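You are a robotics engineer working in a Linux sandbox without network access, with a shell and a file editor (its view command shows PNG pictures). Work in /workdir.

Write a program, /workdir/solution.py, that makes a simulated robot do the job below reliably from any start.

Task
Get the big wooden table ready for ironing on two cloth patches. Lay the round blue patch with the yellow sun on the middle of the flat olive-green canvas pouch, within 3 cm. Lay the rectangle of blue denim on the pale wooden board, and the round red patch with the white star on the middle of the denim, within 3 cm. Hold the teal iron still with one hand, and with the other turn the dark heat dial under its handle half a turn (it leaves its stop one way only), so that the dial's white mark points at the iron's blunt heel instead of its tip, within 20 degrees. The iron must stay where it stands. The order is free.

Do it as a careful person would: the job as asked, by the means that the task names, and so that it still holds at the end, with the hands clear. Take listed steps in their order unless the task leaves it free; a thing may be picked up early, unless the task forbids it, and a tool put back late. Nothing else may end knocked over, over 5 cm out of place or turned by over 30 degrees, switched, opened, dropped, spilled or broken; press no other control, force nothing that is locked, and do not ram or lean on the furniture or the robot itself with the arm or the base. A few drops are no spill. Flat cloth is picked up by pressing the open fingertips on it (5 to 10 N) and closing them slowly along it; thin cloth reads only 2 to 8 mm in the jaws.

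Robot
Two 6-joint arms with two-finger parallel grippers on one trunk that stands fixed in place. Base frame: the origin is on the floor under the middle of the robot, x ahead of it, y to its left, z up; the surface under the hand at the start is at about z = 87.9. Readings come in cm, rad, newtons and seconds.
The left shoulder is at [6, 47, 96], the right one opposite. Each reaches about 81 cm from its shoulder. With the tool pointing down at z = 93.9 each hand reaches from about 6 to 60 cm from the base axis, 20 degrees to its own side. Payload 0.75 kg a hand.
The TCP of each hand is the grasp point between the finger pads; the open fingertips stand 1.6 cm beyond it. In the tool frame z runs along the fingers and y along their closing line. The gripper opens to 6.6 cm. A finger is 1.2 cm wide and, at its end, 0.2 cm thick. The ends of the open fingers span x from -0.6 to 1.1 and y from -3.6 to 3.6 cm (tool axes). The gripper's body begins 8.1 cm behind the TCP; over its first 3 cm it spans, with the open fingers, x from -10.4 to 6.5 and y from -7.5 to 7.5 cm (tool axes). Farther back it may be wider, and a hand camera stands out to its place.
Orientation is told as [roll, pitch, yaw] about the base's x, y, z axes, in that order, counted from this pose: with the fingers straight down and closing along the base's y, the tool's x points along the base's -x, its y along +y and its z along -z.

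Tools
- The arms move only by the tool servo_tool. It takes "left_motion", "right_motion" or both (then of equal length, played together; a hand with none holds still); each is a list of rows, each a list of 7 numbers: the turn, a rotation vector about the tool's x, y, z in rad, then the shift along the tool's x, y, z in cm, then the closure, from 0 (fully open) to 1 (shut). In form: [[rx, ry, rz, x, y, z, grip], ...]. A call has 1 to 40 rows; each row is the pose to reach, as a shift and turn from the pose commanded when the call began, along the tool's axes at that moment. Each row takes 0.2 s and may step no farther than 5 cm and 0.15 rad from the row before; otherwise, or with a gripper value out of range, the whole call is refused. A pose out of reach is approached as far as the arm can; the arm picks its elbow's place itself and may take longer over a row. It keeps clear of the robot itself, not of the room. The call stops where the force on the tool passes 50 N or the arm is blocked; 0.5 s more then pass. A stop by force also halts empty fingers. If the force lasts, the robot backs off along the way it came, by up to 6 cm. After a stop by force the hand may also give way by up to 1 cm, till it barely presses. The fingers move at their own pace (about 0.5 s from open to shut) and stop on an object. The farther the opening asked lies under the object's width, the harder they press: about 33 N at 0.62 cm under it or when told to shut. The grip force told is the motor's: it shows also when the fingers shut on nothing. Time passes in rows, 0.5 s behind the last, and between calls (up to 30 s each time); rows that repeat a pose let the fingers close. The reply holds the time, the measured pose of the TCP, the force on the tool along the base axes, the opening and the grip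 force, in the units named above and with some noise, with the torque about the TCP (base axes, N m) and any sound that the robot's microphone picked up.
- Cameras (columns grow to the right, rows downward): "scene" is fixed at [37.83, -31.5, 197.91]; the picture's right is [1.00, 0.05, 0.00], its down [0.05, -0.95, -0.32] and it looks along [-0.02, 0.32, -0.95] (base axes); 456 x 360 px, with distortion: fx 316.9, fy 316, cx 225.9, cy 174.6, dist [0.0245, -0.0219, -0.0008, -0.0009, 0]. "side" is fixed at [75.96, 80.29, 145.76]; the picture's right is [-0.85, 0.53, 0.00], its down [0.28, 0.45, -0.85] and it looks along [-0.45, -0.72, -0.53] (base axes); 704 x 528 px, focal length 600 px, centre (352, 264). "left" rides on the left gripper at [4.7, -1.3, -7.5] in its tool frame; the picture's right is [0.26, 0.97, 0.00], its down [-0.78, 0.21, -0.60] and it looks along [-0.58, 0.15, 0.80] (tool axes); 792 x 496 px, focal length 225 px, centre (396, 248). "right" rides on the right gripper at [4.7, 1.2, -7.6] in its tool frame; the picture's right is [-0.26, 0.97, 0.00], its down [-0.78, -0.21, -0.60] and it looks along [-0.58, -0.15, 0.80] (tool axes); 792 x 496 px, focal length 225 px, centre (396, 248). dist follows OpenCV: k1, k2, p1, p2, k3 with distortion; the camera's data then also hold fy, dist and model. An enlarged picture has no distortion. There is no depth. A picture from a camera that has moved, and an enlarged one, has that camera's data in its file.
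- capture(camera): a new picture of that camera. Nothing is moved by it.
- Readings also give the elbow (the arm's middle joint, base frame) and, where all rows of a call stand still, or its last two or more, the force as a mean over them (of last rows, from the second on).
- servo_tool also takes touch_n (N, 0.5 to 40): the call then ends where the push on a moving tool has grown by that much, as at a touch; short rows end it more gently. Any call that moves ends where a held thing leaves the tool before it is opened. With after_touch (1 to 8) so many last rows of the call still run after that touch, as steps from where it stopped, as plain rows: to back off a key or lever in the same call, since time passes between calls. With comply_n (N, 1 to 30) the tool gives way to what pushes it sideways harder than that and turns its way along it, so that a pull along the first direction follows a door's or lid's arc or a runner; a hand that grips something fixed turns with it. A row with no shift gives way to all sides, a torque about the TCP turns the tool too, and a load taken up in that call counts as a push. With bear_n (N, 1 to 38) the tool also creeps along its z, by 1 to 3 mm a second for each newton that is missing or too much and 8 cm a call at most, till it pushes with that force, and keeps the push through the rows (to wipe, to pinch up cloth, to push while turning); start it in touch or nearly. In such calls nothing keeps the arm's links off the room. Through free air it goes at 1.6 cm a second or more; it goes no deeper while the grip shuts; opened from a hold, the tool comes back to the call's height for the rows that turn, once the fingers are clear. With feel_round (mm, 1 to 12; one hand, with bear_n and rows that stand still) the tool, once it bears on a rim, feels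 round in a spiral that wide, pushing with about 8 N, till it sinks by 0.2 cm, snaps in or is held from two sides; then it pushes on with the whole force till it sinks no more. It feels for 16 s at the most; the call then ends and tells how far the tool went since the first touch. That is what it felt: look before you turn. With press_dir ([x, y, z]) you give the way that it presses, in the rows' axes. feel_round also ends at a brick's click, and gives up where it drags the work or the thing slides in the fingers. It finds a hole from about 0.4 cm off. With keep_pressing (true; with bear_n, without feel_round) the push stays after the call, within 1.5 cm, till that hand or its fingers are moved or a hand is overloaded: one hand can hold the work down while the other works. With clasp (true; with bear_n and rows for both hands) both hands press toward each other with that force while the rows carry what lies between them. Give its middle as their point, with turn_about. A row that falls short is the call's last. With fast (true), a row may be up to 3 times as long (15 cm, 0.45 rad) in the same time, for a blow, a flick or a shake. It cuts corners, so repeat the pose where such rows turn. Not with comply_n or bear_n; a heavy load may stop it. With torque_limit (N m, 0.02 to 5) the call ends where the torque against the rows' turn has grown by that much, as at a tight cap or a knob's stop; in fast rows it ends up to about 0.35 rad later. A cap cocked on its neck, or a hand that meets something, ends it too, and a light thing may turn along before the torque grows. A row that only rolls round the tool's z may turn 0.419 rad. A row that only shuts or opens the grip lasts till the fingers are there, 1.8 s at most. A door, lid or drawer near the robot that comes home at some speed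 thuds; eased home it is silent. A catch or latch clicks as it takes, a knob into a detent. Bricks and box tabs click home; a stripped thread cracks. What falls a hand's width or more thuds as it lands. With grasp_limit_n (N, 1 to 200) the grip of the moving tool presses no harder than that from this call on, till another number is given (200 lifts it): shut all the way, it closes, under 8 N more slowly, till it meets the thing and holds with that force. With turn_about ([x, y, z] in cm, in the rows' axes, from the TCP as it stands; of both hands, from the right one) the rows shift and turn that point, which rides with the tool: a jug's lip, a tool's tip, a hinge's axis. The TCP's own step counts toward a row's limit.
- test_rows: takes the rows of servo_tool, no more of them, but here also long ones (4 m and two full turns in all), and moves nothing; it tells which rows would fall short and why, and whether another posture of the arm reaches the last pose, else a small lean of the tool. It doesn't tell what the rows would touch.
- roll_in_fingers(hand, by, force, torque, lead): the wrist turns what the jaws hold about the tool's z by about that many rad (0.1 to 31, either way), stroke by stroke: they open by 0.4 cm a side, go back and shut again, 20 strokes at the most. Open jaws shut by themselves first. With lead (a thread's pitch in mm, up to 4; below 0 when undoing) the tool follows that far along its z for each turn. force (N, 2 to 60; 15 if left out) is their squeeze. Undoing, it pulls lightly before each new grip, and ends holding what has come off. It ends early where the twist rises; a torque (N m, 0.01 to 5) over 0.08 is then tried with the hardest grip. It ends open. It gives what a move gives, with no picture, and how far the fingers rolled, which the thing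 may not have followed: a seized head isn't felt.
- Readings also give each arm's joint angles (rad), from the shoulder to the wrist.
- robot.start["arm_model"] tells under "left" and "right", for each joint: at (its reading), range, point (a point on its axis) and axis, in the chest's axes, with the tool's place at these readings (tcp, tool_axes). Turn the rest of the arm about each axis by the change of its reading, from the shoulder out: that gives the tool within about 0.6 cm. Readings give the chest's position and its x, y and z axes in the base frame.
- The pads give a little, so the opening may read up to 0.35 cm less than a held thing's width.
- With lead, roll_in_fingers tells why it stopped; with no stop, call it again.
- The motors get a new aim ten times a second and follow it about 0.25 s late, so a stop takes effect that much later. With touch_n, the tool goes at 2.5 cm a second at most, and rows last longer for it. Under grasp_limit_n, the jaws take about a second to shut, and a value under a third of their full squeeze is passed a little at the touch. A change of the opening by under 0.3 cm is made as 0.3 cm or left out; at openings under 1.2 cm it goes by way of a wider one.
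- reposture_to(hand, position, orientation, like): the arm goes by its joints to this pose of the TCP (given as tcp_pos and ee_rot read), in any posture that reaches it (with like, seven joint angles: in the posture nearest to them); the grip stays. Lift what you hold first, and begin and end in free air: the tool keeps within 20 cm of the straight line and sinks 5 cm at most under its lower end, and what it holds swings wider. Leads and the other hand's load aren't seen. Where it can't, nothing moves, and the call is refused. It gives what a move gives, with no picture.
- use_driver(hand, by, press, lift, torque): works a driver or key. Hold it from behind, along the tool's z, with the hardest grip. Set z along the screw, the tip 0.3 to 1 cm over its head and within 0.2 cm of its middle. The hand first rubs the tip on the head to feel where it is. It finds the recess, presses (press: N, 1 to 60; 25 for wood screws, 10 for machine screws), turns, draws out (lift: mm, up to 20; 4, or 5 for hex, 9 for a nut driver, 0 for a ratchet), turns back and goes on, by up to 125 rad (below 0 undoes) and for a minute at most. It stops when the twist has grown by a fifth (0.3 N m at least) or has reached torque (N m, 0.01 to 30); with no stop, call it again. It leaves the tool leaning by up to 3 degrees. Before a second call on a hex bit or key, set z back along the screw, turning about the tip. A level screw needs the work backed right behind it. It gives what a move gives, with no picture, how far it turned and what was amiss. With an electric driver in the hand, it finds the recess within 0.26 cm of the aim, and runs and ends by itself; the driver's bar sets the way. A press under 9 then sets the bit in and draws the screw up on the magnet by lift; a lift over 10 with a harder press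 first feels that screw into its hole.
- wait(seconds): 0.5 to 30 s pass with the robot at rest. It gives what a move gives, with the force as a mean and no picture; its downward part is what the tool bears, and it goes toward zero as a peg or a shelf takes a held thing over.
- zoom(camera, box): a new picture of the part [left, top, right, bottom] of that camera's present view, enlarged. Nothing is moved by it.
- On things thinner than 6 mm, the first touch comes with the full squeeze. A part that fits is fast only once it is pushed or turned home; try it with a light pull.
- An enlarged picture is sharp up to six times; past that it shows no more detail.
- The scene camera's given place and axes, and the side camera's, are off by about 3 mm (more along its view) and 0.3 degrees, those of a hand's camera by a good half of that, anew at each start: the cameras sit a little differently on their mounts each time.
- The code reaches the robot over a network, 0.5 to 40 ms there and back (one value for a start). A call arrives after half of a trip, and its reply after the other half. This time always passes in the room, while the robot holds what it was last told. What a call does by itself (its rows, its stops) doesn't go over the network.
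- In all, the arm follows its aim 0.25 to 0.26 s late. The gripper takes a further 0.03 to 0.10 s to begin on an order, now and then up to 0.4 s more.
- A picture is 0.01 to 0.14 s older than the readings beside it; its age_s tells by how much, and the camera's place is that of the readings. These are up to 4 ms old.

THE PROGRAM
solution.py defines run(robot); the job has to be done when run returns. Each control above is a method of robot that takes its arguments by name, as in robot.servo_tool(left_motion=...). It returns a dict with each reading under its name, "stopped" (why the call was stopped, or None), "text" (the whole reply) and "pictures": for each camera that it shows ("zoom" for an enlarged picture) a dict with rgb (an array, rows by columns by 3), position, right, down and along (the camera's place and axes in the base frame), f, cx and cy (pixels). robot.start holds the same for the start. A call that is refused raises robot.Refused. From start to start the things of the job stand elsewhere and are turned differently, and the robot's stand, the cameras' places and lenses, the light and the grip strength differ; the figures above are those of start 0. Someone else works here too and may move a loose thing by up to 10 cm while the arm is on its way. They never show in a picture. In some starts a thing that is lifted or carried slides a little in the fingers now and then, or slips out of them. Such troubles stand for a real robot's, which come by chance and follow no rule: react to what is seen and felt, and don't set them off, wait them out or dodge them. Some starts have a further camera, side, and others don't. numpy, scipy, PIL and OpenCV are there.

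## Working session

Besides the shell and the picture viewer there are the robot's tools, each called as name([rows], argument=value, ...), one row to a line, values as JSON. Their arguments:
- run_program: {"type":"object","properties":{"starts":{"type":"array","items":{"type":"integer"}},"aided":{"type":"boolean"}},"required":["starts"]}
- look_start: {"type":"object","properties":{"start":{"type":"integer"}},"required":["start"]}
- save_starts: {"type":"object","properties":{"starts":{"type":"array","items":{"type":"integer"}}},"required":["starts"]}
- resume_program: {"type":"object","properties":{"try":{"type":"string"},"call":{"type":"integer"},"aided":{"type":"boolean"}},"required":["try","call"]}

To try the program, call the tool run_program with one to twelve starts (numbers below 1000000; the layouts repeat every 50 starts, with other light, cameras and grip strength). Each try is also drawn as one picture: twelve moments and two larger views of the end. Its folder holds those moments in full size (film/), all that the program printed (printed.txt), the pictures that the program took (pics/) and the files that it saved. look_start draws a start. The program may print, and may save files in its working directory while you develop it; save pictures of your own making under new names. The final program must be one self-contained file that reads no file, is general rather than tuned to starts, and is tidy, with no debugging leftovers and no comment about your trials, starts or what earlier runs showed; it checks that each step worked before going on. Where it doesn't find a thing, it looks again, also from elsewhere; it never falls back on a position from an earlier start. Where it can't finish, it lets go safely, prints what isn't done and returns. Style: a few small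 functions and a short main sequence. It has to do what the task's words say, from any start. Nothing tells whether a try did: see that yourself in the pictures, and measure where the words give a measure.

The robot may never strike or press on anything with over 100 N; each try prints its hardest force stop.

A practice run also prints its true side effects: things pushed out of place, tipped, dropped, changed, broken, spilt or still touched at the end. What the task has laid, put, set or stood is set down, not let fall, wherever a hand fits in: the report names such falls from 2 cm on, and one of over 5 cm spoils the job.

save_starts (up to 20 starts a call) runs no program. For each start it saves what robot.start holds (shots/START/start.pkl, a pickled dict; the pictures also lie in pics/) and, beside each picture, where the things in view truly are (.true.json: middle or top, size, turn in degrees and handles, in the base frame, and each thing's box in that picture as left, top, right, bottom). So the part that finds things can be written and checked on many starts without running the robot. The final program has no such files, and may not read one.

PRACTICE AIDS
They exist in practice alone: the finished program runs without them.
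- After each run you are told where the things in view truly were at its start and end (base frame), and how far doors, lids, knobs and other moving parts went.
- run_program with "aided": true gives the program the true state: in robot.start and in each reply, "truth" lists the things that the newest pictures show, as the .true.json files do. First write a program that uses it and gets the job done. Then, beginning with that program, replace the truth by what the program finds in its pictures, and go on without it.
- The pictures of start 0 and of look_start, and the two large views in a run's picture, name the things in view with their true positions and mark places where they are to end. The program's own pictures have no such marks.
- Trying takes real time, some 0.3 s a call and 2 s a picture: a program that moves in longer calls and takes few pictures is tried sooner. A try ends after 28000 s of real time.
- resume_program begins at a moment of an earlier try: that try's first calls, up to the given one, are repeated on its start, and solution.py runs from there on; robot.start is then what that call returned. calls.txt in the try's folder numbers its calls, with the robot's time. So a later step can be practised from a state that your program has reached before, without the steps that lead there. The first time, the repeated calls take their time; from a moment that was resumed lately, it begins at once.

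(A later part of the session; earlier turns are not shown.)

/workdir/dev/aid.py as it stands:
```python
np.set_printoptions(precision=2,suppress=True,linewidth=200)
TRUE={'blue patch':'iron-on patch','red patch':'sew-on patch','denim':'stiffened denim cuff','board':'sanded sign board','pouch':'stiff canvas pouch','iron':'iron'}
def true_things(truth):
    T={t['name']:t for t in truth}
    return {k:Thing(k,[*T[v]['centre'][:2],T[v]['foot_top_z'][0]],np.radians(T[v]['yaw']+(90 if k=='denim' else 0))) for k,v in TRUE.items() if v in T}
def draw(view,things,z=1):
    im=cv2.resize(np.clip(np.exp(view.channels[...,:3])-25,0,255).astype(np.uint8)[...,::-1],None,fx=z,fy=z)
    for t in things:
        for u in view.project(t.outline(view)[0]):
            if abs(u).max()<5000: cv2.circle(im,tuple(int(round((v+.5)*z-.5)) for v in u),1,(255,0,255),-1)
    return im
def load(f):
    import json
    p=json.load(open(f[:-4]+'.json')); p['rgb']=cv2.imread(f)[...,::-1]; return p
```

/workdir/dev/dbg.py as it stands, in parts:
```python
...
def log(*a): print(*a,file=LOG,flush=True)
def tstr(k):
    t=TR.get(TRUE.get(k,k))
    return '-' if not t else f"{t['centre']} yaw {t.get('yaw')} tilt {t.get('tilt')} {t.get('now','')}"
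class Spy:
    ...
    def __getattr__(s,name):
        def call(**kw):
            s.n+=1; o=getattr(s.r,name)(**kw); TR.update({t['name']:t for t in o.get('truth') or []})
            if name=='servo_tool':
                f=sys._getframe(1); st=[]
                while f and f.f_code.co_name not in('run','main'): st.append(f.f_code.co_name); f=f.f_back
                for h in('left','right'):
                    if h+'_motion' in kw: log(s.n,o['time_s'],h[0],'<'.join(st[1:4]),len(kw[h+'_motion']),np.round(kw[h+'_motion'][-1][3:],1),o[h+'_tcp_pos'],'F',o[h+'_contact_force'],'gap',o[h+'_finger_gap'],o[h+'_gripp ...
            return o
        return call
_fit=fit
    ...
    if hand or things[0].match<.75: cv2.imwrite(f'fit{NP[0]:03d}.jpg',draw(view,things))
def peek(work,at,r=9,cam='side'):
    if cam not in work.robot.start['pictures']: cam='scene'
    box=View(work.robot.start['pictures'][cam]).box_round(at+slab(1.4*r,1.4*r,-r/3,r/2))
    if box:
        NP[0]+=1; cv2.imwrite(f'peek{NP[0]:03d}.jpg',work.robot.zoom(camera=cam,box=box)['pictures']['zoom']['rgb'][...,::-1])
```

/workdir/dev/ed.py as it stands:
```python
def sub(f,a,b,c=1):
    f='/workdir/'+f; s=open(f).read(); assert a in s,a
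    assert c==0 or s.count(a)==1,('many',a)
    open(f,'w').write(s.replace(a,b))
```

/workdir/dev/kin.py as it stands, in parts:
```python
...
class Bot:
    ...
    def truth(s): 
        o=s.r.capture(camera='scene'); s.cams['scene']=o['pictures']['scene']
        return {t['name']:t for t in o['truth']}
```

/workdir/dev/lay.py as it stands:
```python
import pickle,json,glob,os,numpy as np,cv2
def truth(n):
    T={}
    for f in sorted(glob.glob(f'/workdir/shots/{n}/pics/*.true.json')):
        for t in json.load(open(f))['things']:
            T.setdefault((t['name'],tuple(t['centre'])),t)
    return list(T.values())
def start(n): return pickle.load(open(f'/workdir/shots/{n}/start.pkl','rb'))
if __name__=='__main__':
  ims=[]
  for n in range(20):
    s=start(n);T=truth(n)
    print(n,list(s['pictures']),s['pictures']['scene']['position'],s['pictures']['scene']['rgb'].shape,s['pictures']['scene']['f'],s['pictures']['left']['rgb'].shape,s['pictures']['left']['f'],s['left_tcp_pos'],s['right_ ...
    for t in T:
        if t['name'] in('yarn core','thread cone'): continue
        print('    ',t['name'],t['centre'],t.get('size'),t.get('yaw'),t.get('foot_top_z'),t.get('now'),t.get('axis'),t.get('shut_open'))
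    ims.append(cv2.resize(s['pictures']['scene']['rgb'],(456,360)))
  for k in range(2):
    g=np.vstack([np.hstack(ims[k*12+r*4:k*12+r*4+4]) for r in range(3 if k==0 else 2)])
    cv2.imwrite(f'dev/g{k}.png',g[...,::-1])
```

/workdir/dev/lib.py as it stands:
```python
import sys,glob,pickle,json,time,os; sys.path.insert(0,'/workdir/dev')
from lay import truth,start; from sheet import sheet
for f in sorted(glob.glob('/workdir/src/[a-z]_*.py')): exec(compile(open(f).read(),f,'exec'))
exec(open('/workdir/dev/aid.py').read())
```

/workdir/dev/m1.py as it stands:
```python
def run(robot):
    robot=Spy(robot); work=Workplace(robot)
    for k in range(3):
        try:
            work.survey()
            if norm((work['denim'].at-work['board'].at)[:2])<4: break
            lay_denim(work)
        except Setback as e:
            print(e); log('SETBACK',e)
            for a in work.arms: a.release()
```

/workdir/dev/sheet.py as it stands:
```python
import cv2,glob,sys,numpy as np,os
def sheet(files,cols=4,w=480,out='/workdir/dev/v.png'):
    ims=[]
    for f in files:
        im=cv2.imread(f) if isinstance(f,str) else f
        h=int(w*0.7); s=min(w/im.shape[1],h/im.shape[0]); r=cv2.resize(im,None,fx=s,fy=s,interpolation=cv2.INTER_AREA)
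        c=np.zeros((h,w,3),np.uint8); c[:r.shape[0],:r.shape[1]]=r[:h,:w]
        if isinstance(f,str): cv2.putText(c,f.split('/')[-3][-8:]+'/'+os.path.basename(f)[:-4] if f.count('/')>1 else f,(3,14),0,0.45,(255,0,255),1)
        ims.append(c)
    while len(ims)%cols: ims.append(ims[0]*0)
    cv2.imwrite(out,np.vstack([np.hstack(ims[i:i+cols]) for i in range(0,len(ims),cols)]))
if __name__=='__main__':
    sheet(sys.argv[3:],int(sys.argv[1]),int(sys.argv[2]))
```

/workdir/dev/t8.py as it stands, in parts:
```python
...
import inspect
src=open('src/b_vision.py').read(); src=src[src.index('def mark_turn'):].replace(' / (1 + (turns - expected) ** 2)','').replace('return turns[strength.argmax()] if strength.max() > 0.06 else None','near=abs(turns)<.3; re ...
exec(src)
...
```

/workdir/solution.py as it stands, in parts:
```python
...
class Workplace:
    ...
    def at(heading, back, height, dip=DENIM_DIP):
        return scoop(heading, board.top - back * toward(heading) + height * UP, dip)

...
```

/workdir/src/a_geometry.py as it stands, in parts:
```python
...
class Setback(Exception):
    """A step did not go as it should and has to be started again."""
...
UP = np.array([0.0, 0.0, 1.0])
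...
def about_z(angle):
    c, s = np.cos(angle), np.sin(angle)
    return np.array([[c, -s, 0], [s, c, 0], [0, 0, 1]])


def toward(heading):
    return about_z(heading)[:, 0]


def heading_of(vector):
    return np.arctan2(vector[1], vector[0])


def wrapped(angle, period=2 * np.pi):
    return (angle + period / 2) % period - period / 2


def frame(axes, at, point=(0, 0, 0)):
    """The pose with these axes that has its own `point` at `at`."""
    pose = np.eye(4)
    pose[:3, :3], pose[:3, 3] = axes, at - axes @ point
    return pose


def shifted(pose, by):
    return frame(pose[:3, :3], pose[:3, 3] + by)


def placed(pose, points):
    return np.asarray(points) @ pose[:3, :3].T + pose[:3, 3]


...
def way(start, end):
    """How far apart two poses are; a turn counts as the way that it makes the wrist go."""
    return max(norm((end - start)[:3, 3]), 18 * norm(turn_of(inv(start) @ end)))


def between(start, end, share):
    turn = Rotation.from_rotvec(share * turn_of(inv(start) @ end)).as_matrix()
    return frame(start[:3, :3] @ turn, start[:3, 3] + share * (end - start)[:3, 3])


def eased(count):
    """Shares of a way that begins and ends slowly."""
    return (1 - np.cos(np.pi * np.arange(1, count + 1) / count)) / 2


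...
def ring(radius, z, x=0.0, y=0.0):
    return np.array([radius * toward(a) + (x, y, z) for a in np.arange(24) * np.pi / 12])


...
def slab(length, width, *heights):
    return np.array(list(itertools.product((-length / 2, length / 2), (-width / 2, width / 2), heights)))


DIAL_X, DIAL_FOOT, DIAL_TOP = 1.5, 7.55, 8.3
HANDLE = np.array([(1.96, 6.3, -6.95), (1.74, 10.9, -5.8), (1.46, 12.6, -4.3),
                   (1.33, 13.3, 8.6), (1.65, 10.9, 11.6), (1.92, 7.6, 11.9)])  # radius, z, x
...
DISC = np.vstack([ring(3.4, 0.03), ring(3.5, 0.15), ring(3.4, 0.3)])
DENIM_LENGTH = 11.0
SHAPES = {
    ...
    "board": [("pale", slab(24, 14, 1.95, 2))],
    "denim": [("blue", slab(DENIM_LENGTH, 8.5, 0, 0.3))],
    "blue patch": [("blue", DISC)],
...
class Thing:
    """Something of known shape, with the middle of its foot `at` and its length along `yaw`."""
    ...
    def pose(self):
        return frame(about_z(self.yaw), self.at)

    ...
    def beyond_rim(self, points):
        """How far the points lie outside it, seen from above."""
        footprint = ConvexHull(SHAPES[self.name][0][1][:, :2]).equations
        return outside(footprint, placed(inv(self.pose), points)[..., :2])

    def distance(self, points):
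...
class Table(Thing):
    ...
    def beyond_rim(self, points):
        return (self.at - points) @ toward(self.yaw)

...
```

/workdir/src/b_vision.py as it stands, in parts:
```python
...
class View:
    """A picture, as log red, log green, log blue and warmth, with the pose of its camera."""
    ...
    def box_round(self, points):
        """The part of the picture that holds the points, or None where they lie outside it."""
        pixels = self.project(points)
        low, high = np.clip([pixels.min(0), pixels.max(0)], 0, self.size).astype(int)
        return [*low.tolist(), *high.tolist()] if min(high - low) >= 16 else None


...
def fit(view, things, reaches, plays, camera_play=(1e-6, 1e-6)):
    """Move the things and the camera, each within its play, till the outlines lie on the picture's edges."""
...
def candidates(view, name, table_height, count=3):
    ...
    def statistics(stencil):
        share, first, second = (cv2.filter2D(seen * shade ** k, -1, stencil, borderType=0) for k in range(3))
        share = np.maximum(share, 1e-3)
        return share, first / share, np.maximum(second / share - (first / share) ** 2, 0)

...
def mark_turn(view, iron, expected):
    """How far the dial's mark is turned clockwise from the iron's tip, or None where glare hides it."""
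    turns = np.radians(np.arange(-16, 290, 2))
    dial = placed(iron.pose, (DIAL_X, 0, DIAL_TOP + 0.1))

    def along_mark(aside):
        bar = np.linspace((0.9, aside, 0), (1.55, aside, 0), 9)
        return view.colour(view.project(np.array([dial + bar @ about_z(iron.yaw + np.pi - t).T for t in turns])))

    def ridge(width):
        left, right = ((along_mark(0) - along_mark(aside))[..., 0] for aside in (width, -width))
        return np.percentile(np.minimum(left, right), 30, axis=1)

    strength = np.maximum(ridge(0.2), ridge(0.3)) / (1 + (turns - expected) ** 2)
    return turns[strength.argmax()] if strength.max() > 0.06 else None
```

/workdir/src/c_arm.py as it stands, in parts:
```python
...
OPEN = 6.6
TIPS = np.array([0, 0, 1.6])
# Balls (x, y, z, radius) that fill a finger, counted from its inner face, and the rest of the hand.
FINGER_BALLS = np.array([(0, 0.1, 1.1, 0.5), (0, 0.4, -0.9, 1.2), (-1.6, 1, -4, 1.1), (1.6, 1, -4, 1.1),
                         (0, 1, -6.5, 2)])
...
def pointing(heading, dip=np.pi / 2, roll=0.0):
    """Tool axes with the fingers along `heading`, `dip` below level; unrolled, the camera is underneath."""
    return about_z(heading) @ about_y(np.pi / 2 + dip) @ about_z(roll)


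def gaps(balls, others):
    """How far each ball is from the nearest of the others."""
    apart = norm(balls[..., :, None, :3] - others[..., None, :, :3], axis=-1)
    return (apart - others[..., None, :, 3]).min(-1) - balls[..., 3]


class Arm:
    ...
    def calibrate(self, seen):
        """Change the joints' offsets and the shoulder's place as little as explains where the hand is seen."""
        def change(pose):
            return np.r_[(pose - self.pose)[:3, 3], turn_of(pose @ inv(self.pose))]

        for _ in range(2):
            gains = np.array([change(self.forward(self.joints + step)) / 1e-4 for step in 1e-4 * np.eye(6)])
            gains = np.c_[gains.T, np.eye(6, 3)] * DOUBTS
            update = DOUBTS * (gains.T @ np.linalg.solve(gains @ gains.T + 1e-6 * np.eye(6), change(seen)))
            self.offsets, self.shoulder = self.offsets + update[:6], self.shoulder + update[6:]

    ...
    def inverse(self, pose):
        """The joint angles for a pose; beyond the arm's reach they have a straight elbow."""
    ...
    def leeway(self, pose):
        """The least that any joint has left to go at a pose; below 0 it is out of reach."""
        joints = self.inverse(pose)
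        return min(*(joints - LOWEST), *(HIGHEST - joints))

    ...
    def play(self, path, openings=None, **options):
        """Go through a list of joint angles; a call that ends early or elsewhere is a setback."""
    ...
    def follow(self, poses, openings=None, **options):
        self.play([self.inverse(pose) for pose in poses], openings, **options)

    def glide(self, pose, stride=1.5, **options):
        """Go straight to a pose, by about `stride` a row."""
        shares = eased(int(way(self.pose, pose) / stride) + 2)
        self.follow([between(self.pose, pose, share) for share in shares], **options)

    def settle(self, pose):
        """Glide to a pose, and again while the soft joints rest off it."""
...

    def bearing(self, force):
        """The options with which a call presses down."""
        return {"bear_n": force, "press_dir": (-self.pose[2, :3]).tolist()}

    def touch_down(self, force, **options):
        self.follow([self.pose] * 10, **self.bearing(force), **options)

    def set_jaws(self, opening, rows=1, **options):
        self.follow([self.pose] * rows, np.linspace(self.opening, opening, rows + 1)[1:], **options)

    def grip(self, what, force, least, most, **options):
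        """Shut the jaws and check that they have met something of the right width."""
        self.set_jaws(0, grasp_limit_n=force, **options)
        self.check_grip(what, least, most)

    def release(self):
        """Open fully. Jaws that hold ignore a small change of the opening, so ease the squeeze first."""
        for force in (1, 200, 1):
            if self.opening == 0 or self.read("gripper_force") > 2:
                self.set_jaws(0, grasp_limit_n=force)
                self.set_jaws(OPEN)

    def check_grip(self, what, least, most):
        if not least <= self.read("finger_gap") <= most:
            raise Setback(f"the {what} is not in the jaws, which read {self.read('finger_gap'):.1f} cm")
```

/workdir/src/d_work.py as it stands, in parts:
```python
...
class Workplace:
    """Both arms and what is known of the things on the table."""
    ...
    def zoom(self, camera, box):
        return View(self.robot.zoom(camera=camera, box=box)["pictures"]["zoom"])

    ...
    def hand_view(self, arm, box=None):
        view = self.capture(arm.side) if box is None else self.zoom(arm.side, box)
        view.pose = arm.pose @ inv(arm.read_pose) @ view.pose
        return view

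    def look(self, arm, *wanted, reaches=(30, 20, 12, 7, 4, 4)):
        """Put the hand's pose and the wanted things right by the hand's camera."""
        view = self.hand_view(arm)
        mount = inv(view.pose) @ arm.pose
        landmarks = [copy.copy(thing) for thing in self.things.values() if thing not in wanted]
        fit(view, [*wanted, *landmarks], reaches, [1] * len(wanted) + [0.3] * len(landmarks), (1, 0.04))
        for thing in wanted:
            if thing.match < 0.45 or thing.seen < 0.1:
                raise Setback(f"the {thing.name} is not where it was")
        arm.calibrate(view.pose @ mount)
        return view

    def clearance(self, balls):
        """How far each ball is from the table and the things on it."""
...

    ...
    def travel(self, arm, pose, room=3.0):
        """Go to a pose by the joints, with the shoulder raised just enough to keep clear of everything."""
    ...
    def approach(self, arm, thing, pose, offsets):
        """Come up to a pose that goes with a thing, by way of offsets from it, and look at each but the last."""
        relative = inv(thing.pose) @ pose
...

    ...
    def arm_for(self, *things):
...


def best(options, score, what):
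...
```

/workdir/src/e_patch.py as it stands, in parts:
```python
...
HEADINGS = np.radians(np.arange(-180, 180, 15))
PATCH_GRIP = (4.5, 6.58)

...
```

```bash
cd /workdir && python3 - <<'E'
import sys; sys.path.insert(0,'dev')
from ed import sub
sub('src/d_work.py','def look(self, arm, *wanted, reaches=(30, 20, 12, 7, 4, 4)):','def look(self, arm, *wanted):')
sub('src/d_work.py','''        fit(view, [*wanted, *landmarks], reaches, [1] * len(wanted) + [0.3] * len(landmarks), (1, 0.04))
''','''        plays = [1] * len(wanted) + [0.3] * len(landmarks)
        fit(view, [*wanted, *landmarks], (60, 45, 30, 20, 12, 7, 4, 4), plays, (0.8, 0.035))
''')
sub('src/c_arm.py','''    def bearing(self, force):''','''    def lift_off(self, height):
        """Rise by the shoulder alone, so that fingertips that were pressing do not skid."""
        angle = height / norm((self.pose[:3, 3] - self.shoulder)[:2])
        self.play([self.joints - share * angle * np.eye(6)[1] for share in eased(5)])

    def bearing(self, force):''')
sub('src/b_vision.py','> 0.06 else','> 0.18 else')
sub('dev/dbg.py','''            return o
        return call''','''                for h in('left','right'):
                    if h+'_motion' in kw and set(st[:3])&PEEK: peek(s,np.array(o[h+'_tcp_pos']),name=f'peek{s.n:03d}')
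            return o
        return call''')
sub('dev/dbg.py','''def peek(work,at,r=9,cam='side'):
    if cam not in work.robot.start['pictures']: cam='scene'
    box=View(work.robot.start['pictures'][cam]).box_round(at+slab(1.4*r,1.4*r,-r/3,r/2))
    if box:
        NP[0]+=1; cv2.imwrite(f'peek{NP[0]:03d}.jpg',work.robot.zoom(camera=cam,box=box)['pictures']['zoom']['rgb'][...,::-1])''','''PEEK=set(); WATCH=[]
def peek(robot,at,r=9,cam='side',name='peek'):
    if cam not in robot.start['pictures']: cam='scene'
    box=View(robot.start['pictures'][cam]).box_round(at+slab(1.4*r,1.4*r,-r/3,r/2))
    if box:
        cv2.imwrite(name+'.jpg',robot.zoom(camera=cam,box=box)['pictures']['zoom']['rgb'][...,::-1])
        log('     true',*[tstr(k) for k in WATCH])''')
E
cat > src/f_denim.py <<'E'
# ---------------------------------------------------------------- the denim

INSET = 1.7  # how far inside the table's edge the denim's middle stays while its end overhangs
SCOOP_DIP = 0.6
LOWER_TIP = np.array([0, OPEN / 2, TIPS[2]])


def slide(work, arm, thing, goal):
    """Press the fingertips on the middle of a flat thing and draw it to `goal`."""
    def score(pose):
        poses = [shifted(pose, by + height * UP) for by in (0, goal - thing.at) for height in (0, 7)]
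        return work.ease(arm, *poses) - 10 * abs(pose[2, 0]) - 0.5 * abs(arm.inverse(pose)[5])

    spot = thing.top + 0.5 * toward(work["table"].yaw)
    poses = [frame(pointing(heading, np.pi / 2 - lean), spot, TIPS) for heading in HEADINGS for lean in LEANS]
    arm.set_jaws(1.5)
    work.approach(arm, thing, best(poses, score, f"slide the {thing.name}"), (7 * UP, 2 * UP, 0.5 * UP))
    arm.touch_down(4)
    for _ in range(4):
        work.look(arm, thing)
        before, rest = arm.pose, goal - thing.at
        if norm(rest) < 0.5:
            break
        arm.glide(shifted(before, rest), stride=0.8, **arm.bearing(4))
        thing.at[:2] += (arm.pose - before)[:2, 3]
    arm.lift_off(6)
    work.look(arm, thing)
    arm.set_jaws(OPEN)


def scoop(heading, tip, dip=SCOOP_DIP):
    """The pose with one open finger above the other and the lower one's tip at `tip`."""
    return frame(pointing(heading, dip, -np.pi / 2), tip, LOWER_TIP)


def extents(denim, heading):
    """How far from the denim's middle its rim and its farthest corner lie along a heading."""
    shares = abs(toward(heading - denim.yaw)[:2]) + 1e-6
    return min(DENIM_SIZE / 2 / shares), DENIM_SIZE / 2 @ shares


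def scoop_way(denim, table, heading):
    """How far the lower finger gets under the overhang, and the poses that lead down and in there."""
    rim, _ = extents(denim, heading)
    back = max(rim - 2.1, (0.8 - table.beyond_rim(denim.at)) / np.cos(heading - table.yaw))
    stations = ((rim + 5, 3.5), (rim + 3, -3.2), (back, -3.2))
    return rim - back, [scoop(heading, denim.at - off * toward(heading) + height * UP) for off, height in stations]


def scoop_score(work, arm, denim, heading):
    bite, poses = scoop_way(denim, work["table"], heading)
    askew = abs(wrapped(heading - denim.yaw, np.pi / 2))
    return work.ease(arm, *poses, shifted(poses[-1], 8 * UP)) + 2 * bite - 2 * askew if bite > 1 else -np.inf


def slide_over_edge(work, arm, denim, headings):
    table = work["table"]
    others = [thing for thing in work.things.values() if thing not in (denim, table)]
    nearest = denim.at + (INSET + table.beyond_rim(denim.at)) * toward(table.yaw)

    def score(goal):
        rim = placed(denim.pose, slab(*DENIM_SIZE, 0))
        track = np.linspace(rim, rim + goal - denim.at, 9)[1:]
        room = min(0.5, *(thing.beyond_rim(np.linspace(track, track[:, [1, 3, 0, 2]], 6)).min() for thing in others))
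        ease = max(scoop_score(work, arm, Thing(denim.name, goal, denim.yaw), heading) for heading in headings)
        return ease + 5 * room - 0.15 * norm(goal - denim.at)

    goals = [nearest + along * toward(table.yaw + np.pi / 2) for along in range(-4, 20, 2)]
    goal = best(goals, score, "slide the denim to the edge")
    if norm(goal - denim.at) > 0.6:
        slide(work, arm, denim, goal)


def take_denim(work, arm, denim, headings):
    """Raise the overhanging end on the lower finger and shut the jaws on its faces; tell how the denim is held."""
    table = work["table"]
    heading = best(headings, lambda heading: scoop_score(work, arm, denim, heading), "get under the denim")
    work.travel(arm, scoop_way(denim, table, heading)[1][0])
    for station in (1, 2):
        work.look(arm, denim)
        bite, poses = scoop_way(denim, table, heading)
        if bite < 0.6:
            raise Setback("the denim does not overhang the table's edge")
        arm.settle(poses[station])
    rim, corner = extents(denim, heading)
    ahead = rim - bite / np.cos(SCOOP_DIP)
    arm.settle(shifted(poses[2], (3.2 + hanging_height(ahead + corner)) * UP))
    arm.set_jaws(1.3, rows=8)
    arm.grip(denim.name, 200, *DENIM_GRIP)
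    del work.things[denim.name]
    arm.glide(shifted(arm.pose, 3.5 * UP))
    return ahead, corner


def hanging_height(length):
    """How high the open jaws' lower tip is when, shut, they hold so long a flat thing with its far end down."""
    return length * np.sin(SCOOP_DIP) - OPEN / 2 * np.cos(SCOOP_DIP) + 0.3


def put_denim(work, arm, board, ahead, corner):
    """Rest the far end on the board, let the near end down on the lower finger and draw that out."""
    def station(heading, back, height, dip=SCOOP_DIP):
        return scoop(heading, board.top - (ahead + 1 + back) * toward(heading) + height * UP, dip)

    def score(heading):
        carry = [between(arm.pose, station(heading, 0, height + 1.5), share) for share in eased(6)]
        poses = [station(heading, 0, height), station(heading, 0.5, 0.4), station(heading, 5, 0.4, 1.0)]
        return work.ease(arm, *carry, *poses) - 0.03 * way(arm.pose, carry[-1])

    height = hanging_height(ahead + corner)
    heading = best(HEADINGS, score, "lay the denim")
    arm.glide(station(heading, 0, height + 1.5))
    work.look(arm, board)
    arm.settle(station(heading, 0, height))
    arm.check_grip("denim", *DENIM_GRIP)
    arm.set_jaws(OPEN, rows=12)
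    arm.settle(station(heading, 0.5, 0.4))
    arm.glide(station(heading, 5, 0.4, 1.0), stride=0.6)
    arm.glide(shifted(arm.pose, 5 * UP))


def lay_denim(work):
    """The denim is stiff and wider than the jaws: slide it part way over the table's edge and take it there."""
    denim, board = work["denim"], work["board"]
    arm = work.arm_for(denim, board)
    headings = work["table"].yaw + np.arange(-0.8, 0.81, 0.1)
    slide_over_edge(work, arm, denim, headings)
    put_denim(work, arm, board, *take_denim(work, arm, denim, headings))


E
python3 - <<'E'
import sys; sys.path.insert(0,'/workdir/dev')
from ed import sub
sub('src/a_geometry.py','DENIM_LENGTH = 11.0','DENIM_SIZE = np.array([11.0, 8.5])')
sub('src/a_geometry.py','slab(DENIM_LENGTH, 8.5, 0, 0.3)','slab(*DENIM_SIZE, 0, 0.3)')
sub('src/e_patch.py','PATCH_GRIP =','LEANS = (0, 0.15, -0.15, 0.3, -0.3)\nPATCH_GRIP =')
sub('src/f_denim.py','SCOOP_DIP = 0.6','DENIM_GRIP = (0, 0.8)\nSCOOP_DIP = 0.6')
sub('dev/m1.py','    robot=Spy(robot);',"    PEEK.update(['take_denim','put_denim']); WATCH.append('denim')\n    robot=Spy(robot);")
sub('dev/m1.py','range(3)','range(2)')
E
dev/mk m1; python3 - <<'E'
import sys; sys.path.insert(0,'/workdir/dev')
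from lay import *
print([(n,np.round(start(n)['pictures']['side']['position']).astype(int).tolist()) for n in range(30) if 'side' in start(n)['pictures']])
E
```

```text
914 solution.py
[(0, [76, 80, 146]), (1, [103, 68, 140]), (2, [91, 77, 129]), (3, [64, -85, 145]), (4, [81, 63, 144]), (5, [-2, 123, 142]), (6, [166, 33, 144]), (7, [26, 91, 135]), (8, [108, 53, 146]), (9, [136, -68, 156]), (10, [150, -54, 143]), (11, [40, 99, 134]), (12, [122, -17, 146]), (13, [185, -69, 167]), (14, [90, 121, 151]), (15, [126, 47, 125]), (16, [91, -68, 145]), (17, [128, -13, 139]), (18, [40, 107, 136]), (19, [119, 46, 137]), (20, [24, 93, 130]), (21, [85, 74, 143]), (22, [77, 83, 141]), (23, [133, -76, 152]), (24, [128, 29, 135]), (25, [40, 121, 158]), (26, [119, 20, 140]), (27, [77, -129, 146]), (28, [66, 81, 143]), (29, [106, 56, 139])]
```

run_program(starts=[3,16,27], aided=true)

```text
start 3: the program ran to its end; ended at 106 s after 58 calls; force stops 0; side effects: none; picture: runs/021_start3/film.png
truly, at the start (base frame, cm): iron-on patch middle [46.1, 27.6, 87.2], turned -58.0 degrees; stiff canvas pouch middle [59.3, 35.0, 88.1], turned -91.0 degrees; stiffened denim cuff middle [42.2, -32.6, 87.2], turned -89.0 degrees; sanded sign board middle [56.9, -31.6, 88.1], turned -96.0 degrees; sew-on patch middle [44.7, -18.6, 87.2], turned -105.0 degrees; iron middle [53.6, 2.8, 94.6], turned -145.0 degrees; iron heat dial middle [52.4, 2.0, 95.0], turned to 0.0 degrees (shut 0.0, open 270.0)
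truly, at the end (base frame, cm): iron-on patch middle [46.1, 27.6, 87.2], turned -58.0 degrees; stiff canvas pouch middle [59.3, 35.0, 88.1], turned -91.0 degrees; stiffened denim cuff middle [54.1, -31.2, 89.2], turned -103.0 degrees; sanded sign board middle [54.3, -30.8, 88.1], turned -93.0 degrees; sew-on patch middle [44.4, -18.6, 87.2], turned -105.0 degrees; iron middle [53.6, 2.8, 94.6], turned -145.0 degrees; iron heat dial middle [52.4, 2.0, 95.0], turned to 0.0 degrees (shut 0.0, open 270.0)
truly, parts that move: iron heat dial turns from 0 (shut) to 270 (open) degrees: 0 at the start, 0 to 0 on the way, 0 at the end

start 16: the program ran to its end; ended at 97 s after 55 calls; force stops 0; side effects: none; picture: runs/021_start16/film.png
truly, at the start (base frame, cm): iron-on patch middle [36.3, 37.1, 89.1], turned -103.0 degrees; stiff canvas pouch middle [58.9, 36.6, 89.9], turned 90.0 degrees; stiffened denim cuff middle [38.6, -25.9, 89.1], turned -133.0 degrees; sanded sign board middle [58.5, -24.3, 89.9], turned -90.0 degrees; sew-on patch middle [44.5, -15.4, 89.1], turned -90.0 degrees; iron middle [44.3, -1.1, 96.5], turned -165.0 degrees; iron heat dial middle [42.8, -1.6, 96.8], turned to 0.0 degrees (shut 0.0, open 270.0)
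truly, at the end (base frame, cm): iron-on patch middle [36.3, 37.1, 89.1], turned -103.0 degrees; stiff canvas pouch middle [58.9, 36.6, 89.9], turned 90.0 degrees; stiffened denim cuff middle [55.1, -25.6, 91.1], turned -105.0 degrees; sanded sign board middle [54.6, -25.0, 89.9], turned -94.0 degrees; sew-on patch middle [44.5, -15.4, 89.1], turned -90.0 degrees; iron middle [44.3, -1.1, 96.5], turned -165.0 degrees; iron heat dial middle [42.8, -1.6, 96.8], turned to 0.0 degrees (shut 0.0, open 270.0)
truly, parts that move: iron heat dial turns from 0 (shut) to 270 (open) degrees: 0 at the start, 0 to 0 on the way, 0 at the end

start 27: the program ran to its end; ended at 97 s after 60 calls; force stops 0; side effects: none; picture: runs/021_start27/film.png
truly, at the start (base frame, cm): iron-on patch middle [29.9, 29.0, 88.1], turned 58.0 degrees; stiff canvas pouch middle [45.0, 38.3, 89.0], turned 110.0 degrees; stiffened denim cuff middle [39.8, -39.6, 88.1], turned -89.0 degrees; sanded sign board middle [54.6, -40.0, 89.0], turned -84.0 degrees; sew-on patch middle [49.5, -20.0, 88.1], turned -88.0 degrees; iron middle [43.3, 4.1, 95.5], turned 33.0 degrees; iron heat dial middle [44.5, 5.0, 95.9], turned to 0.0 degrees (shut 0.0, open 270.0); leather label middle [55.4, 47.8, 88.1], turned -83.0 degrees; leather label middle [54.4, 56.2, 88.1], turned -84.0 degrees; leather label middle [56.4, 39.4, 88.1], turned -82.0 degrees; leather label middle [61.9, 48.5, 88.1], turned -84.0 degrees; leather label middle [60.9, 57.0, 88.1], turned -81.0 degrees
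truly, at the end (base frame, cm): iron-on patch middle [29.9, 29.0, 88.1], turned 58.0 degrees; stiff canvas pouch middle [45.0, 38.3, 89.0], turned 110.0 degrees; stiffened denim cuff middle [51.9, -39.2, 90.1], turned -73.0 degrees; sanded sign board middle [50.7, -38.8, 89.0], turned -81.0 degrees; sew-on patch middle [49.5, -20.0, 88.1], turned -88.0 degrees; iron middle [43.3, 4.1, 95.5], turned 33.0 degrees; iron heat dial middle [44.5, 5.0, 95.9], turned to 0.0 degrees (shut 0.0, open 270.0); badge blank with artwork middle [52.0, 78.2, 88.7], turned -83.0 degrees; leather label middle [54.4, 56.2, 88.1], turned -84.0 degrees; badge blank with artwork middle [51.3, 85.0, 88.7], turned -83.0 degrees
truly, parts that move: iron heat dial turns from 0 (shut) to 270 (open) degrees: 0 at the start, 0 to 0 on the way, 0 at the end
```

```bash
cd /workdir && W=170 dev/lg 021_start16 | cut -c1-170; python3 dev/sheet.py 4 400 runs/021_start16/peek*.jpg
```

```text
11 22.5 r follow 1 [ 0. 0. -0. 0.8] [22.03,-64.54,115.32] F [5.2,-4.4,4.1] gap 1.53 0.0 
12 30.6 r travel 36 [17.3 39.2 17.9 0.8] [39.38,-25.69,96.94] F [-3.5,-4.1,3.0] gap 1.53 0.2 
 fit 9 cam [ 0.7 0.36 -0.88] [-2.9 -1.2 1.9] | denim m0.99 s0.82 at [ 38.83 -25.75 88. ] 137 d0.1 true [38.6,-25.9,89.1] yaw -133.0 | table m0.66 s0.24 | iron m0.60 s0.04
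14 32.7 r follow 6 [0.7 0.3 4.1 0.8] [38.63,-25.78,92.91] F [-0.1,1.0,5.6] gap 1.53 0.0 
 fit 10 cam [ 0.11 0. -0.18] [ 0.1 -0. 0.1] | denim m1.00 s0.66 at [ 38.96 -25.7 88. ] 137 d0.1 true [38.6,-25.9,89.1] yaw -133.0 | table m0.79 s0.22 | iron m0.23 s0.01 |
16 34.2 r follow 3 [-0. -0.2 1.4 0.8] [38.7,-25.84,91.48] F [0.9,1.5,5.5] gap 1.53 0.1 
17 36.7 r follow 10 [-0. 0. 0. 0.8] [38.71,-25.87,90.92] F [-2.9,-2.7,8.2] gap 1.54 0.1 
 fit 11 cam [ 0.16 -0.19 0.04] [ 0.2 -0.1 0.2] | denim m0.99 s0.62 at [ 39.04 -25.82 88. ] 137 d0.1 true [38.6,-25.9,89.1] yaw -133.0 | table m0.81 s0.18 | iron m0.86 s0.
19 38.8 r follow 6 [3.5 1.9 0.1 0.8] [35.33,-25.91,90.91] F [14.7,4.8,8.9] gap 1.52 0.1 
 fit 12 cam [-0.25 0. -0.12] [ 0.2 0.2 -0.1] | denim m1.00 s0.58 at [ 35.54 -25.83 88. ] 137 d0.2 true [35.3,-25.9,89.1] yaw -133.0 | table m0.48 s0.28 | iron m0.69 s0.01
21 40.6 r lift_off 5 [-0.4 0.3 -6. 0.8] [35.1,-25.64,95.71] F [9.4,5.6,-3.5] gap 1.53 0.1 
 fit 13 cam [ 0. -1.07 0.03] [2.9 1.1 0.6] | denim m0.88 s0.62 at [ 35.07 -26.07 88. ] 137 d0.5 true [35.1,-25.9,89.1] yaw -133.0 | table m0.42 s0.53 | iron m0.48 s0.15 |
23 41.9 r follow 1 [0. 0. 0. 0.] [35.07,-25.67,95.83] F [8.2,5.4,-2.1] gap 6.6 0.1 
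24 50.2 r travel 38 [ 5.7 9.1 -0.8 0. ] [25.72,-20.35,97.42] F [-0.3,-4.9,2.5] gap 6.6 0.0 
 true [35.1,-25.9,89.1] yaw -133.0 
 fit 14 cam [0.46 1.75 0.69] [ 2.5 -5. 0.9] | denim m1.00 s0.58 at [ 35.73 -25.93 88. ] 138 d0.7 true [35.1,-25.9,89.1] yaw -133.0 | table m0.49 s0.31 | iron m0.70 s0.88 
27 53.2 r follow 11 [2.5 5.6 7.2 0. ] [27.58,-23.23,88.8] F [-1.2,1.8,5.8] gap 6.6 0.2 
 fit 15 cam [-0.16 0.18 -0.01] [ 0.1 -0.3 0. ] | denim m0.98 s0.47 at [ 35.74 -25.83 88. ] 137 d0.1 true [35.1,-25.9,89.1] yaw -133.0 | table m0.59 s0.26 | iron m0.48 s0.
29 55.4 r follow 7 [-0.2 -2.8 4.3 0. ] [31.97,-25.9,87.99] F [1.9,7.1,-1.6] gap 6.6 0.1 
30 56.3 r follow 2 [-0.1 -0.5 -0.4 0. ] [31.98,-25.91,88.14] F [2.2,8.3,-7.5] gap 6.6 0.1 
31 57.3 r follow 2 [-0.1 -0.3 -0.3 0. ] [32.01,-25.77,88.66] F [3.2,10.5,-7.3] gap 6.6 0.0 
32 59.4 r follow 8 [-0.1 -4.6 -3.5 0. ] [31.88,-25.94,94.12] F [1.2,1.6,-9.7] gap 6.6 0.2 
33 60.4 r follow 2 [-0.3 -0.2 -0.3 0. ] [31.93,-25.59,94.58] F [0.7,0.0,-9.6] gap 6.6 0.1 
34 62.7 r follow 8 [0. 0. 0. 0.8] [31.93,-25.58,94.68] F [0.9,1.8,-9.2] gap 1.31 0.0 
35 63.6 r follow 1 [0. 0. 0. 1.] [31.95,-25.62,94.72] F [1.0,1.0,-1.5] gap 0.19 32.9 
36 65.0 r follow 4 [-0.1 -2.7 -2.1 1. ] [31.97,-25.44,97.9] F [1.7,0.9,-9.6] gap 0.18 33.3 
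37 68.8 r follow 16 [-12. -11.7 15.1 1. ] [54.14,-25.01,99.14] F [-11.7,-6.2,-0.5] gap 0.18 32.7 
 fit 16 cam [-0.29 1.37 -0.28] [-0.9 0.6 0. ] | board m0.93 s0.25 at [ 58.75 -24.05 88. ] 91 d0.1 true [58.5,-24.3,89.9] yaw -90.0 | iron m0.52 s0.01 | red patch m0.72 s0
39 70.4 r follow 4 [1.3 1.3 1.6 1. ] [54.96,-25.93,97.62] F [1.0,0.6,5.4] gap 0.18 33.0 
40 71.4 r follow 2 [0.3 0.6 0. 1. ] [54.7,-26.1,97.05] F [0.7,0.8,1.5] gap 0.18 32.9 
41 74.5 r follow 12 [-0. 0. 0. 0.] [54.64,-26.27,96.92] F [-1.8,-2.9,3.1] gap 6.58 0.1 
42 75.8 r follow 4 [0.2 2.2 1. 0. ] [54.26,-26.5,94.83] F [0.1,0.2,6.1] gap 6.58 0.1 
43 76.8 r follow 2 [-0.2 0.3 0. 0. ] [54.1,-26.1,94.5] F [2.1,-0.4,5.4] gap 6.58 0.0 
44 77.7 r follow 2 [ 0.2 -0.1 -0. 0. ] [54.02,-26.13,94.37] F [-2.9,-0.6,2.5] gap 6.52 0.1 
45 80.9 r follow 13 [-0.2 1.8 -2.4 0. ] [50.93,-25.95,94.04] F [-8.9,-5.2,-0.5] gap 6.54 0.1 
46 82.5 r follow 5 [-0.4 -2.6 -4.2 0. ] [50.89,-25.8,97.13] F [2.2,1.5,-8.8] gap 6.58 0.1 
```

View /workdir/dev/v.png

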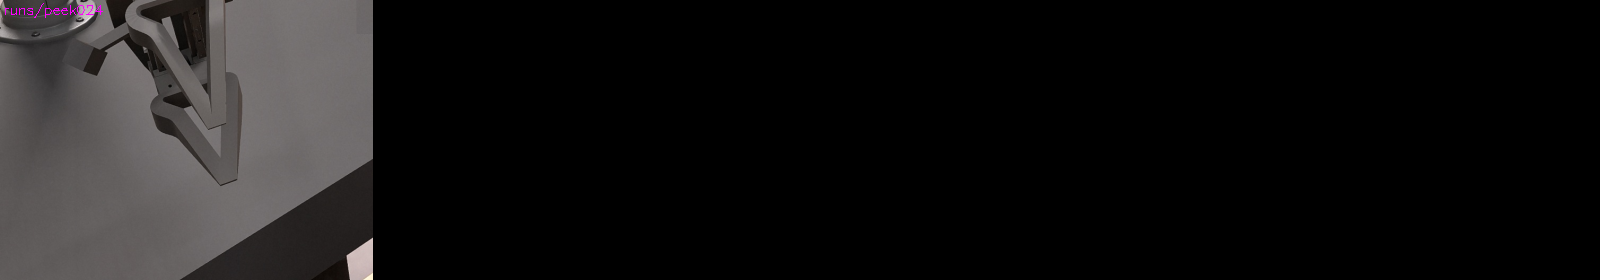

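```bash
cd /workdir && python3 dev/sheet.py 3 600 runs/021_start16/fit01[1-6].jpg
```

```text
(no output)
```

View /workdir/dev/v.png

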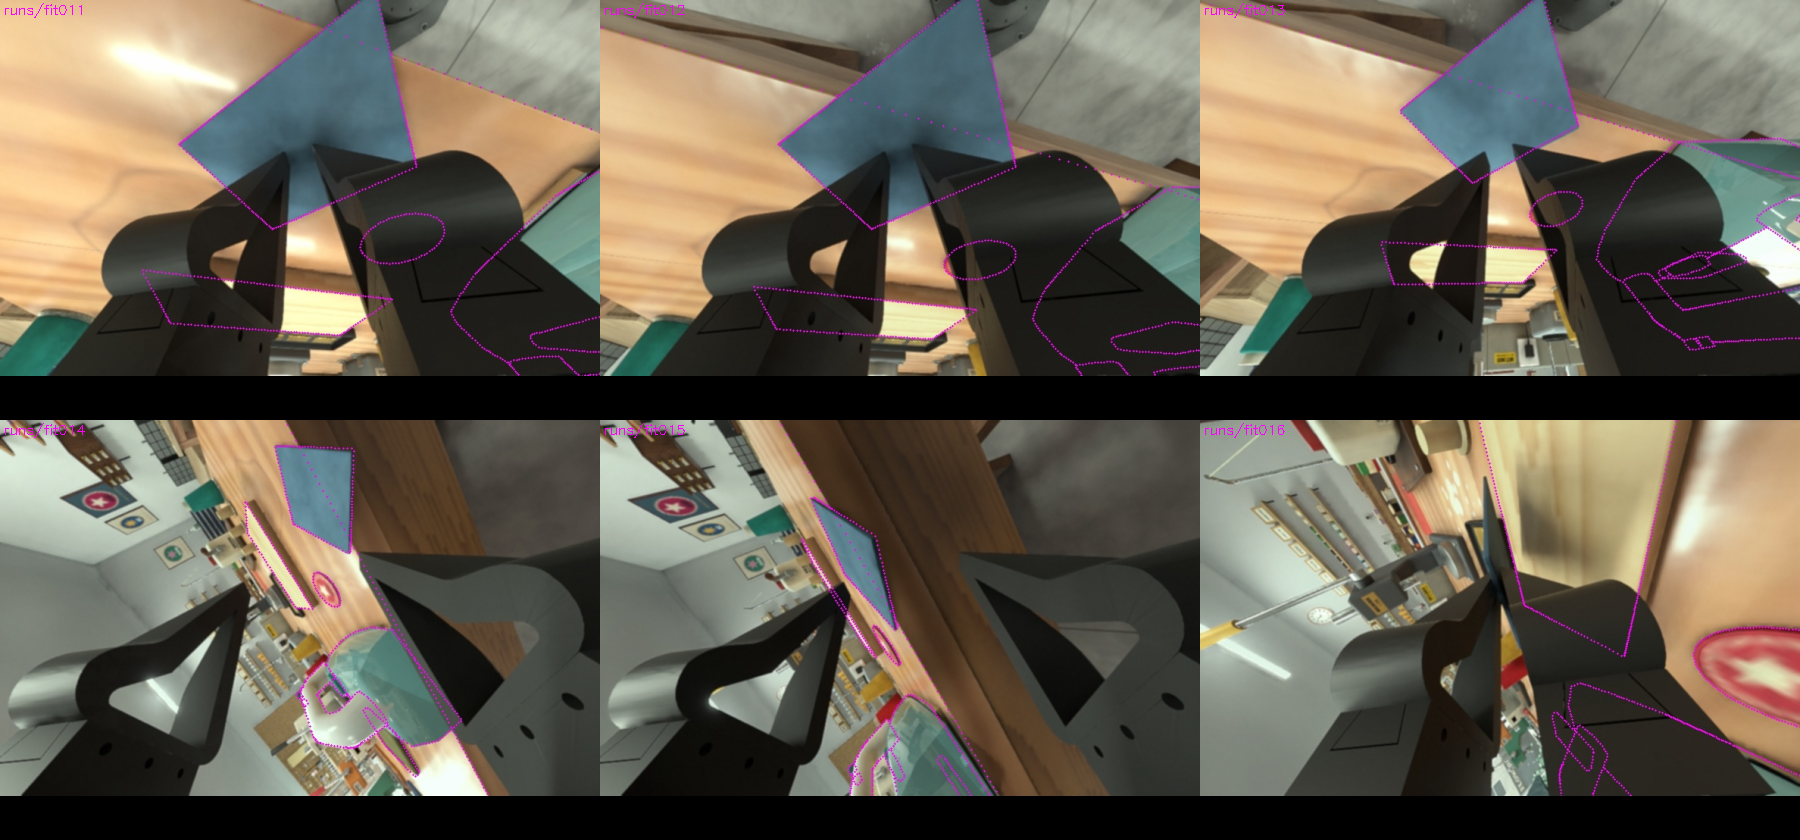

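```bash
cd /workdir && python3 - <<'E'
import sys; sys.path.insert(0,'dev')
from ed import sub
sub('src/f_denim.py','''        return work.ease(arm, *poses) - 10 * abs(pose[2, 0]) - 0.5 * abs(arm.inverse(pose)[5])
''','''        camera_beyond_edge = max(work["table"].beyond_rim(placed(poses[-1], CAMERA)), -2.5)
        return work.ease(arm, *poses) - camera_beyond_edge - 10 * abs(pose[2, 0]) - 0.5 * abs(arm.inverse(pose)[5])
''')
sub('src/c_arm.py','TIPS = np.array([0, 0, 1.6])\n','TIPS = np.array([0, 0, 1.6])\nCAMERA = np.array([4.7, 0, -7.5])\n')
sub('src/f_denim.py','station(heading, 0.5, 0.4)','station(heading, 0.5, 1.3)',0)
sub('src/f_denim.py','station(heading, 5, 0.4, 1.0)','station(heading, 4.5, 1.4, 1.0)',0)
sub('dev/dbg.py','set(st[:3])&PEEK','set(st)&PEEK')
E
cat > src/g_dial.py <<'E'
# ---------------------------------------------------------------- the dial

DIAL_DIP = 0.45
DIAL_JAWS = 5.6
DIAL_GRIP, HANDLE_GRIP = (3.3, 4.5), (1.8, 4.6)
FINGER_CORNER = np.array([-0.6, 0, TIPS[2]])


def at_dial(iron, heading, height=0.0):
    """The pose that reaches under the handle to the dial's foot; the heading counts from the iron's heel."""
    spot = (DIAL_X, 0, DIAL_FOOT + height) + 0.8 * toward(heading)
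    return iron.pose @ frame(pointing(heading, DIAL_DIP, np.pi), spot, FINGER_CORNER)


def way_to_dial(pose):
    back = -toward(heading_of(pose[:3, 2]))
    return [7 * back + 2 * UP, 3.5 * back + UP, 0.6 * UP]


def way_to_handle(pose):
    return [-back * pose[:3, 2] for back in (8, 4, 0)]


def sweeps(work, arm):
    """The ranges of headings through which an arm can swing round the dial, with a score and the room taken."""
    headings = np.radians(np.arange(-140, 141, 5))
    poses = [at_dial(work["iron"], heading) for heading in headings]
    eases = [work.ease(arm, *(shifted(pose, by) for by in way_to_dial(pose))) for pose in poses]
    for first, count in itertools.product(range(len(poses)), range(4, 11, 2)):
        last = first + count
        if last < len(poses) and (ease := min(eases[first:last + 1])) > 0:
            balls = [arm.balls(arm.inverse(pose)) for pose in poses[first:last + 1:count // 2]]
            yield ease + 0.4 * count, headings[[first, last]], np.vstack(balls)


def holds(work, arm):
    """The poses in which an arm can grip the handle, with a score and the room taken."""
    knots = placed(work["iron"].pose, HANDLE[:, [2, 0, 1]] * (1, 0, 1))
    spots = ((0, 0.75), (1, 0.3), (2, 0.25), (2, 0.55), (2, 0.9), (3, 0.5), (4, 0.1))
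    for (k, share), heading, dip, side in itertools.product(spots, HEADINGS, np.arange(0.1, 1.6, 0.2), (1, -1)):
        along = knots[k + 1] - knots[k]
        z = pointing(heading, dip)[:, 2]
        y = side * np.cross(z, along) / norm(along)
        if norm(y) > 0.6:
            pose = frame(np.c_[np.cross(y, z) / norm(y), y / norm(y), z], knots[k] + share * along)
            if (ease := work.ease(arm, *(shifted(pose, by) for by in way_to_handle(pose)))) > 0:
                balls = arm.balls(arm.inverse(pose))
                yield ease + 3 * min(work.clearance(balls).min(), 0.8) + pose[2, 0] + 2 * norm(y), pose, balls


def plan_dial(work):
    """Which arm holds the iron, and where, and through which headings the other one turns the dial."""
    plans = []
    for turner, holder in (work.arms, work.arms[::-1]):
        for (swing, sweep, swept), (grasp, hold, balls) in itertools.product(sweeps(work, turner), holds(work, holder)):
            apart = gaps(balls, swept).min()
            if apart > 1:
                plans.append((swing + grasp + min(swing, grasp) + 1.5 * min(apart, 4), holder, hold, turner, sweep))
    return best(plans, lambda plan: plan[0], "hold the iron and turn its dial")[1:]


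def read_dial(work, arm):
    """Find the iron in the hand's camera and note the dial's turn; tell whether its mark showed."""
    iron = work["iron"]
    box = work.look(arm, iron).box_round(placed(iron.pose, ring(3.5, DIAL_TOP, DIAL_X)))
    turn = mark_turn(work.hand_view(arm, box), iron, work.dial_turn)
    if turn is not None:
        work.dial_turn = turn
    return turn is not None


def swing(arm, iron, start, end, **options):
    """Take the hand round the dial's axis from one heading to another."""
    axis = placed(iron.pose, (DIAL_X, 0, 0))
    shares = eased(int(abs(end - start) / 0.05) + 3)
    arm.follow([frame(about_z(share * (end - start)), axis, axis) @ arm.pose for share in shares], **options)


def stroke(work, arm, start, end):
    """Pinch the dial at one heading and let it go at another."""
    arm.settle(at_dial(work["iron"], start, 0.4))
    arm.touch_down(2)
    arm.grip("dial", 20, *DIAL_GRIP)
    swing(arm, work["iron"], start, end, **arm.bearing(2))
    work.dial_turn += start - end
    arm.set_jaws(DIAL_JAWS)
    arm.settle(at_dial(work["iron"], end, 0.7))


def turn_dial(work):
    iron = work["iron"]
    holder, hold, turner, (low, high) = plan_dial(work)
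    work.approach(holder, iron, hold, way_to_handle(hold))
    holder.grip("iron's handle", 20, *HANDLE_GRIP)
    heading = middle = (low + high) / 2
    turner.set_jaws(DIAL_JAWS)
    work.approach(turner, iron, at_dial(iron, middle), way_to_dial(at_dial(iron, middle)))
    for _ in range(14):
        read_dial(work, turner)
        rest = np.pi - work.dial_turn
        if abs(rest) < np.radians(7):
            break
        turn = rest / np.ceil(abs(rest) / (high - low))
        swing(turner, iron, heading, middle + turn / 2)
        read_dial(work, turner)
        heading = middle - turn / 2
        stroke(work, turner, middle + turn / 2, heading)
    swing(turner, iron, heading, middle)
    turner.glide(shifted(at_dial(iron, middle), way_to_dial(turner.pose)[0]), stride=0.8)
    holder.release()
    holder.glide(shifted(holder.pose, way_to_handle(hold)[0]), stride=0.8)


E
cat > dev/t9.py <<'E'
from lib import *
from multiprocessing import Pool
def mkwork(n):
    class R: pass
    R.start=start(n); w=Workplace(R); T=true_things(truth(n)); dz=88-T['iron'].at[2]
    for t in T.values(): t.at[2]+=dz
    w.things.update(T); return w
def one(n):
    w=mkwork(n); t=time.time(); I=w['iron']
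    try: h,hold,tu,sw=plan_dial(w)
    except Setback as e: return f'{n} {e}'
    ps=[at_dial(I,a) for a in np.linspace(*sw,5)]; sb=np.vstack([tu.balls(tu.inverse(p)) for p in ps]); hb=h.balls(h.inverse(hold)); rel=inv(I.pose)@hold
    return f"{n} {I.at[:2].round()} {np.degrees(I.yaw):.0f} turn {tu.side[0]} {np.degrees(sw).round()} lw {min(tu.leeway(p) for p in ps):.2f} rm {min(w.clearance(tu.balls(tu.inverse(p))[4:]).min() for p in ps):.1f} | hold {rel[[0,2],3].round(1)} hd {np.degrees(heading_of(rel[:3,2])):.0f} dip {-np.arcsin(rel[2,2]):.1f} yz {rel[2,1]:.1f} xz {rel[2,0]:.1f} lw {h.leeway(hold):.2f} rm {w.clearance(hb).min():.1f} apart {gaps(hb,sb).min():.1f} t{time.time()-t:.0f}"
if __name__=='__main__':
    print(*Pool(2).map(one,range(30)),sep='\n')
E
python3 dev/t9.py
```

```text
0 there is no room or reach to hold the iron and turn its dial
1 there is no room or reach to hold the iron and turn its dial
2 there is no room or reach to hold the iron and turn its dial
3 there is no room or reach to hold the iron and turn its dial
4 there is no room or reach to hold the iron and turn its dial
5 there is no room or reach to hold the iron and turn its dial
6 there is no room or reach to hold the iron and turn its dial
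7 there is no room or reach to hold the iron and turn its dial
8 there is no room or reach to hold the iron and turn its dial
9 there is no room or reach to hold the iron and turn its dial
10 there is no room or reach to hold the iron and turn its dial
11 there is no room or reach to hold the iron and turn its dial
12 there is no room or reach to hold the iron and turn its dial
13 there is no room or reach to hold the iron and turn its dial
14 there is no room or reach to hold the iron and turn its dial
15 there is no room or reach to hold the iron and turn its dial
16 there is no room or reach to hold the iron and turn its dial
17 there is no room or reach to hold the iron and turn its dial
18 there is no room or reach to hold the iron and turn its dial
19 there is no room or reach to hold the iron and turn its dial
20 there is no room or reach to hold the iron and turn its dial
21 there is no room or reach to hold the iron and turn its dial
22 there is no room or reach to hold the iron and turn its dial
23 there is no room or reach to hold the iron and turn its dial
24 there is no room or reach to hold the iron and turn its dial
25 there is no room or reach to hold the iron and turn its dial
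26 there is no room or reach to hold the iron and turn its dial
27 there is no room or reach to hold the iron and turn its dial
28 there is no room or reach to hold the iron and turn its dial
29 there is no room or reach to hold the iron and turn its dial
```

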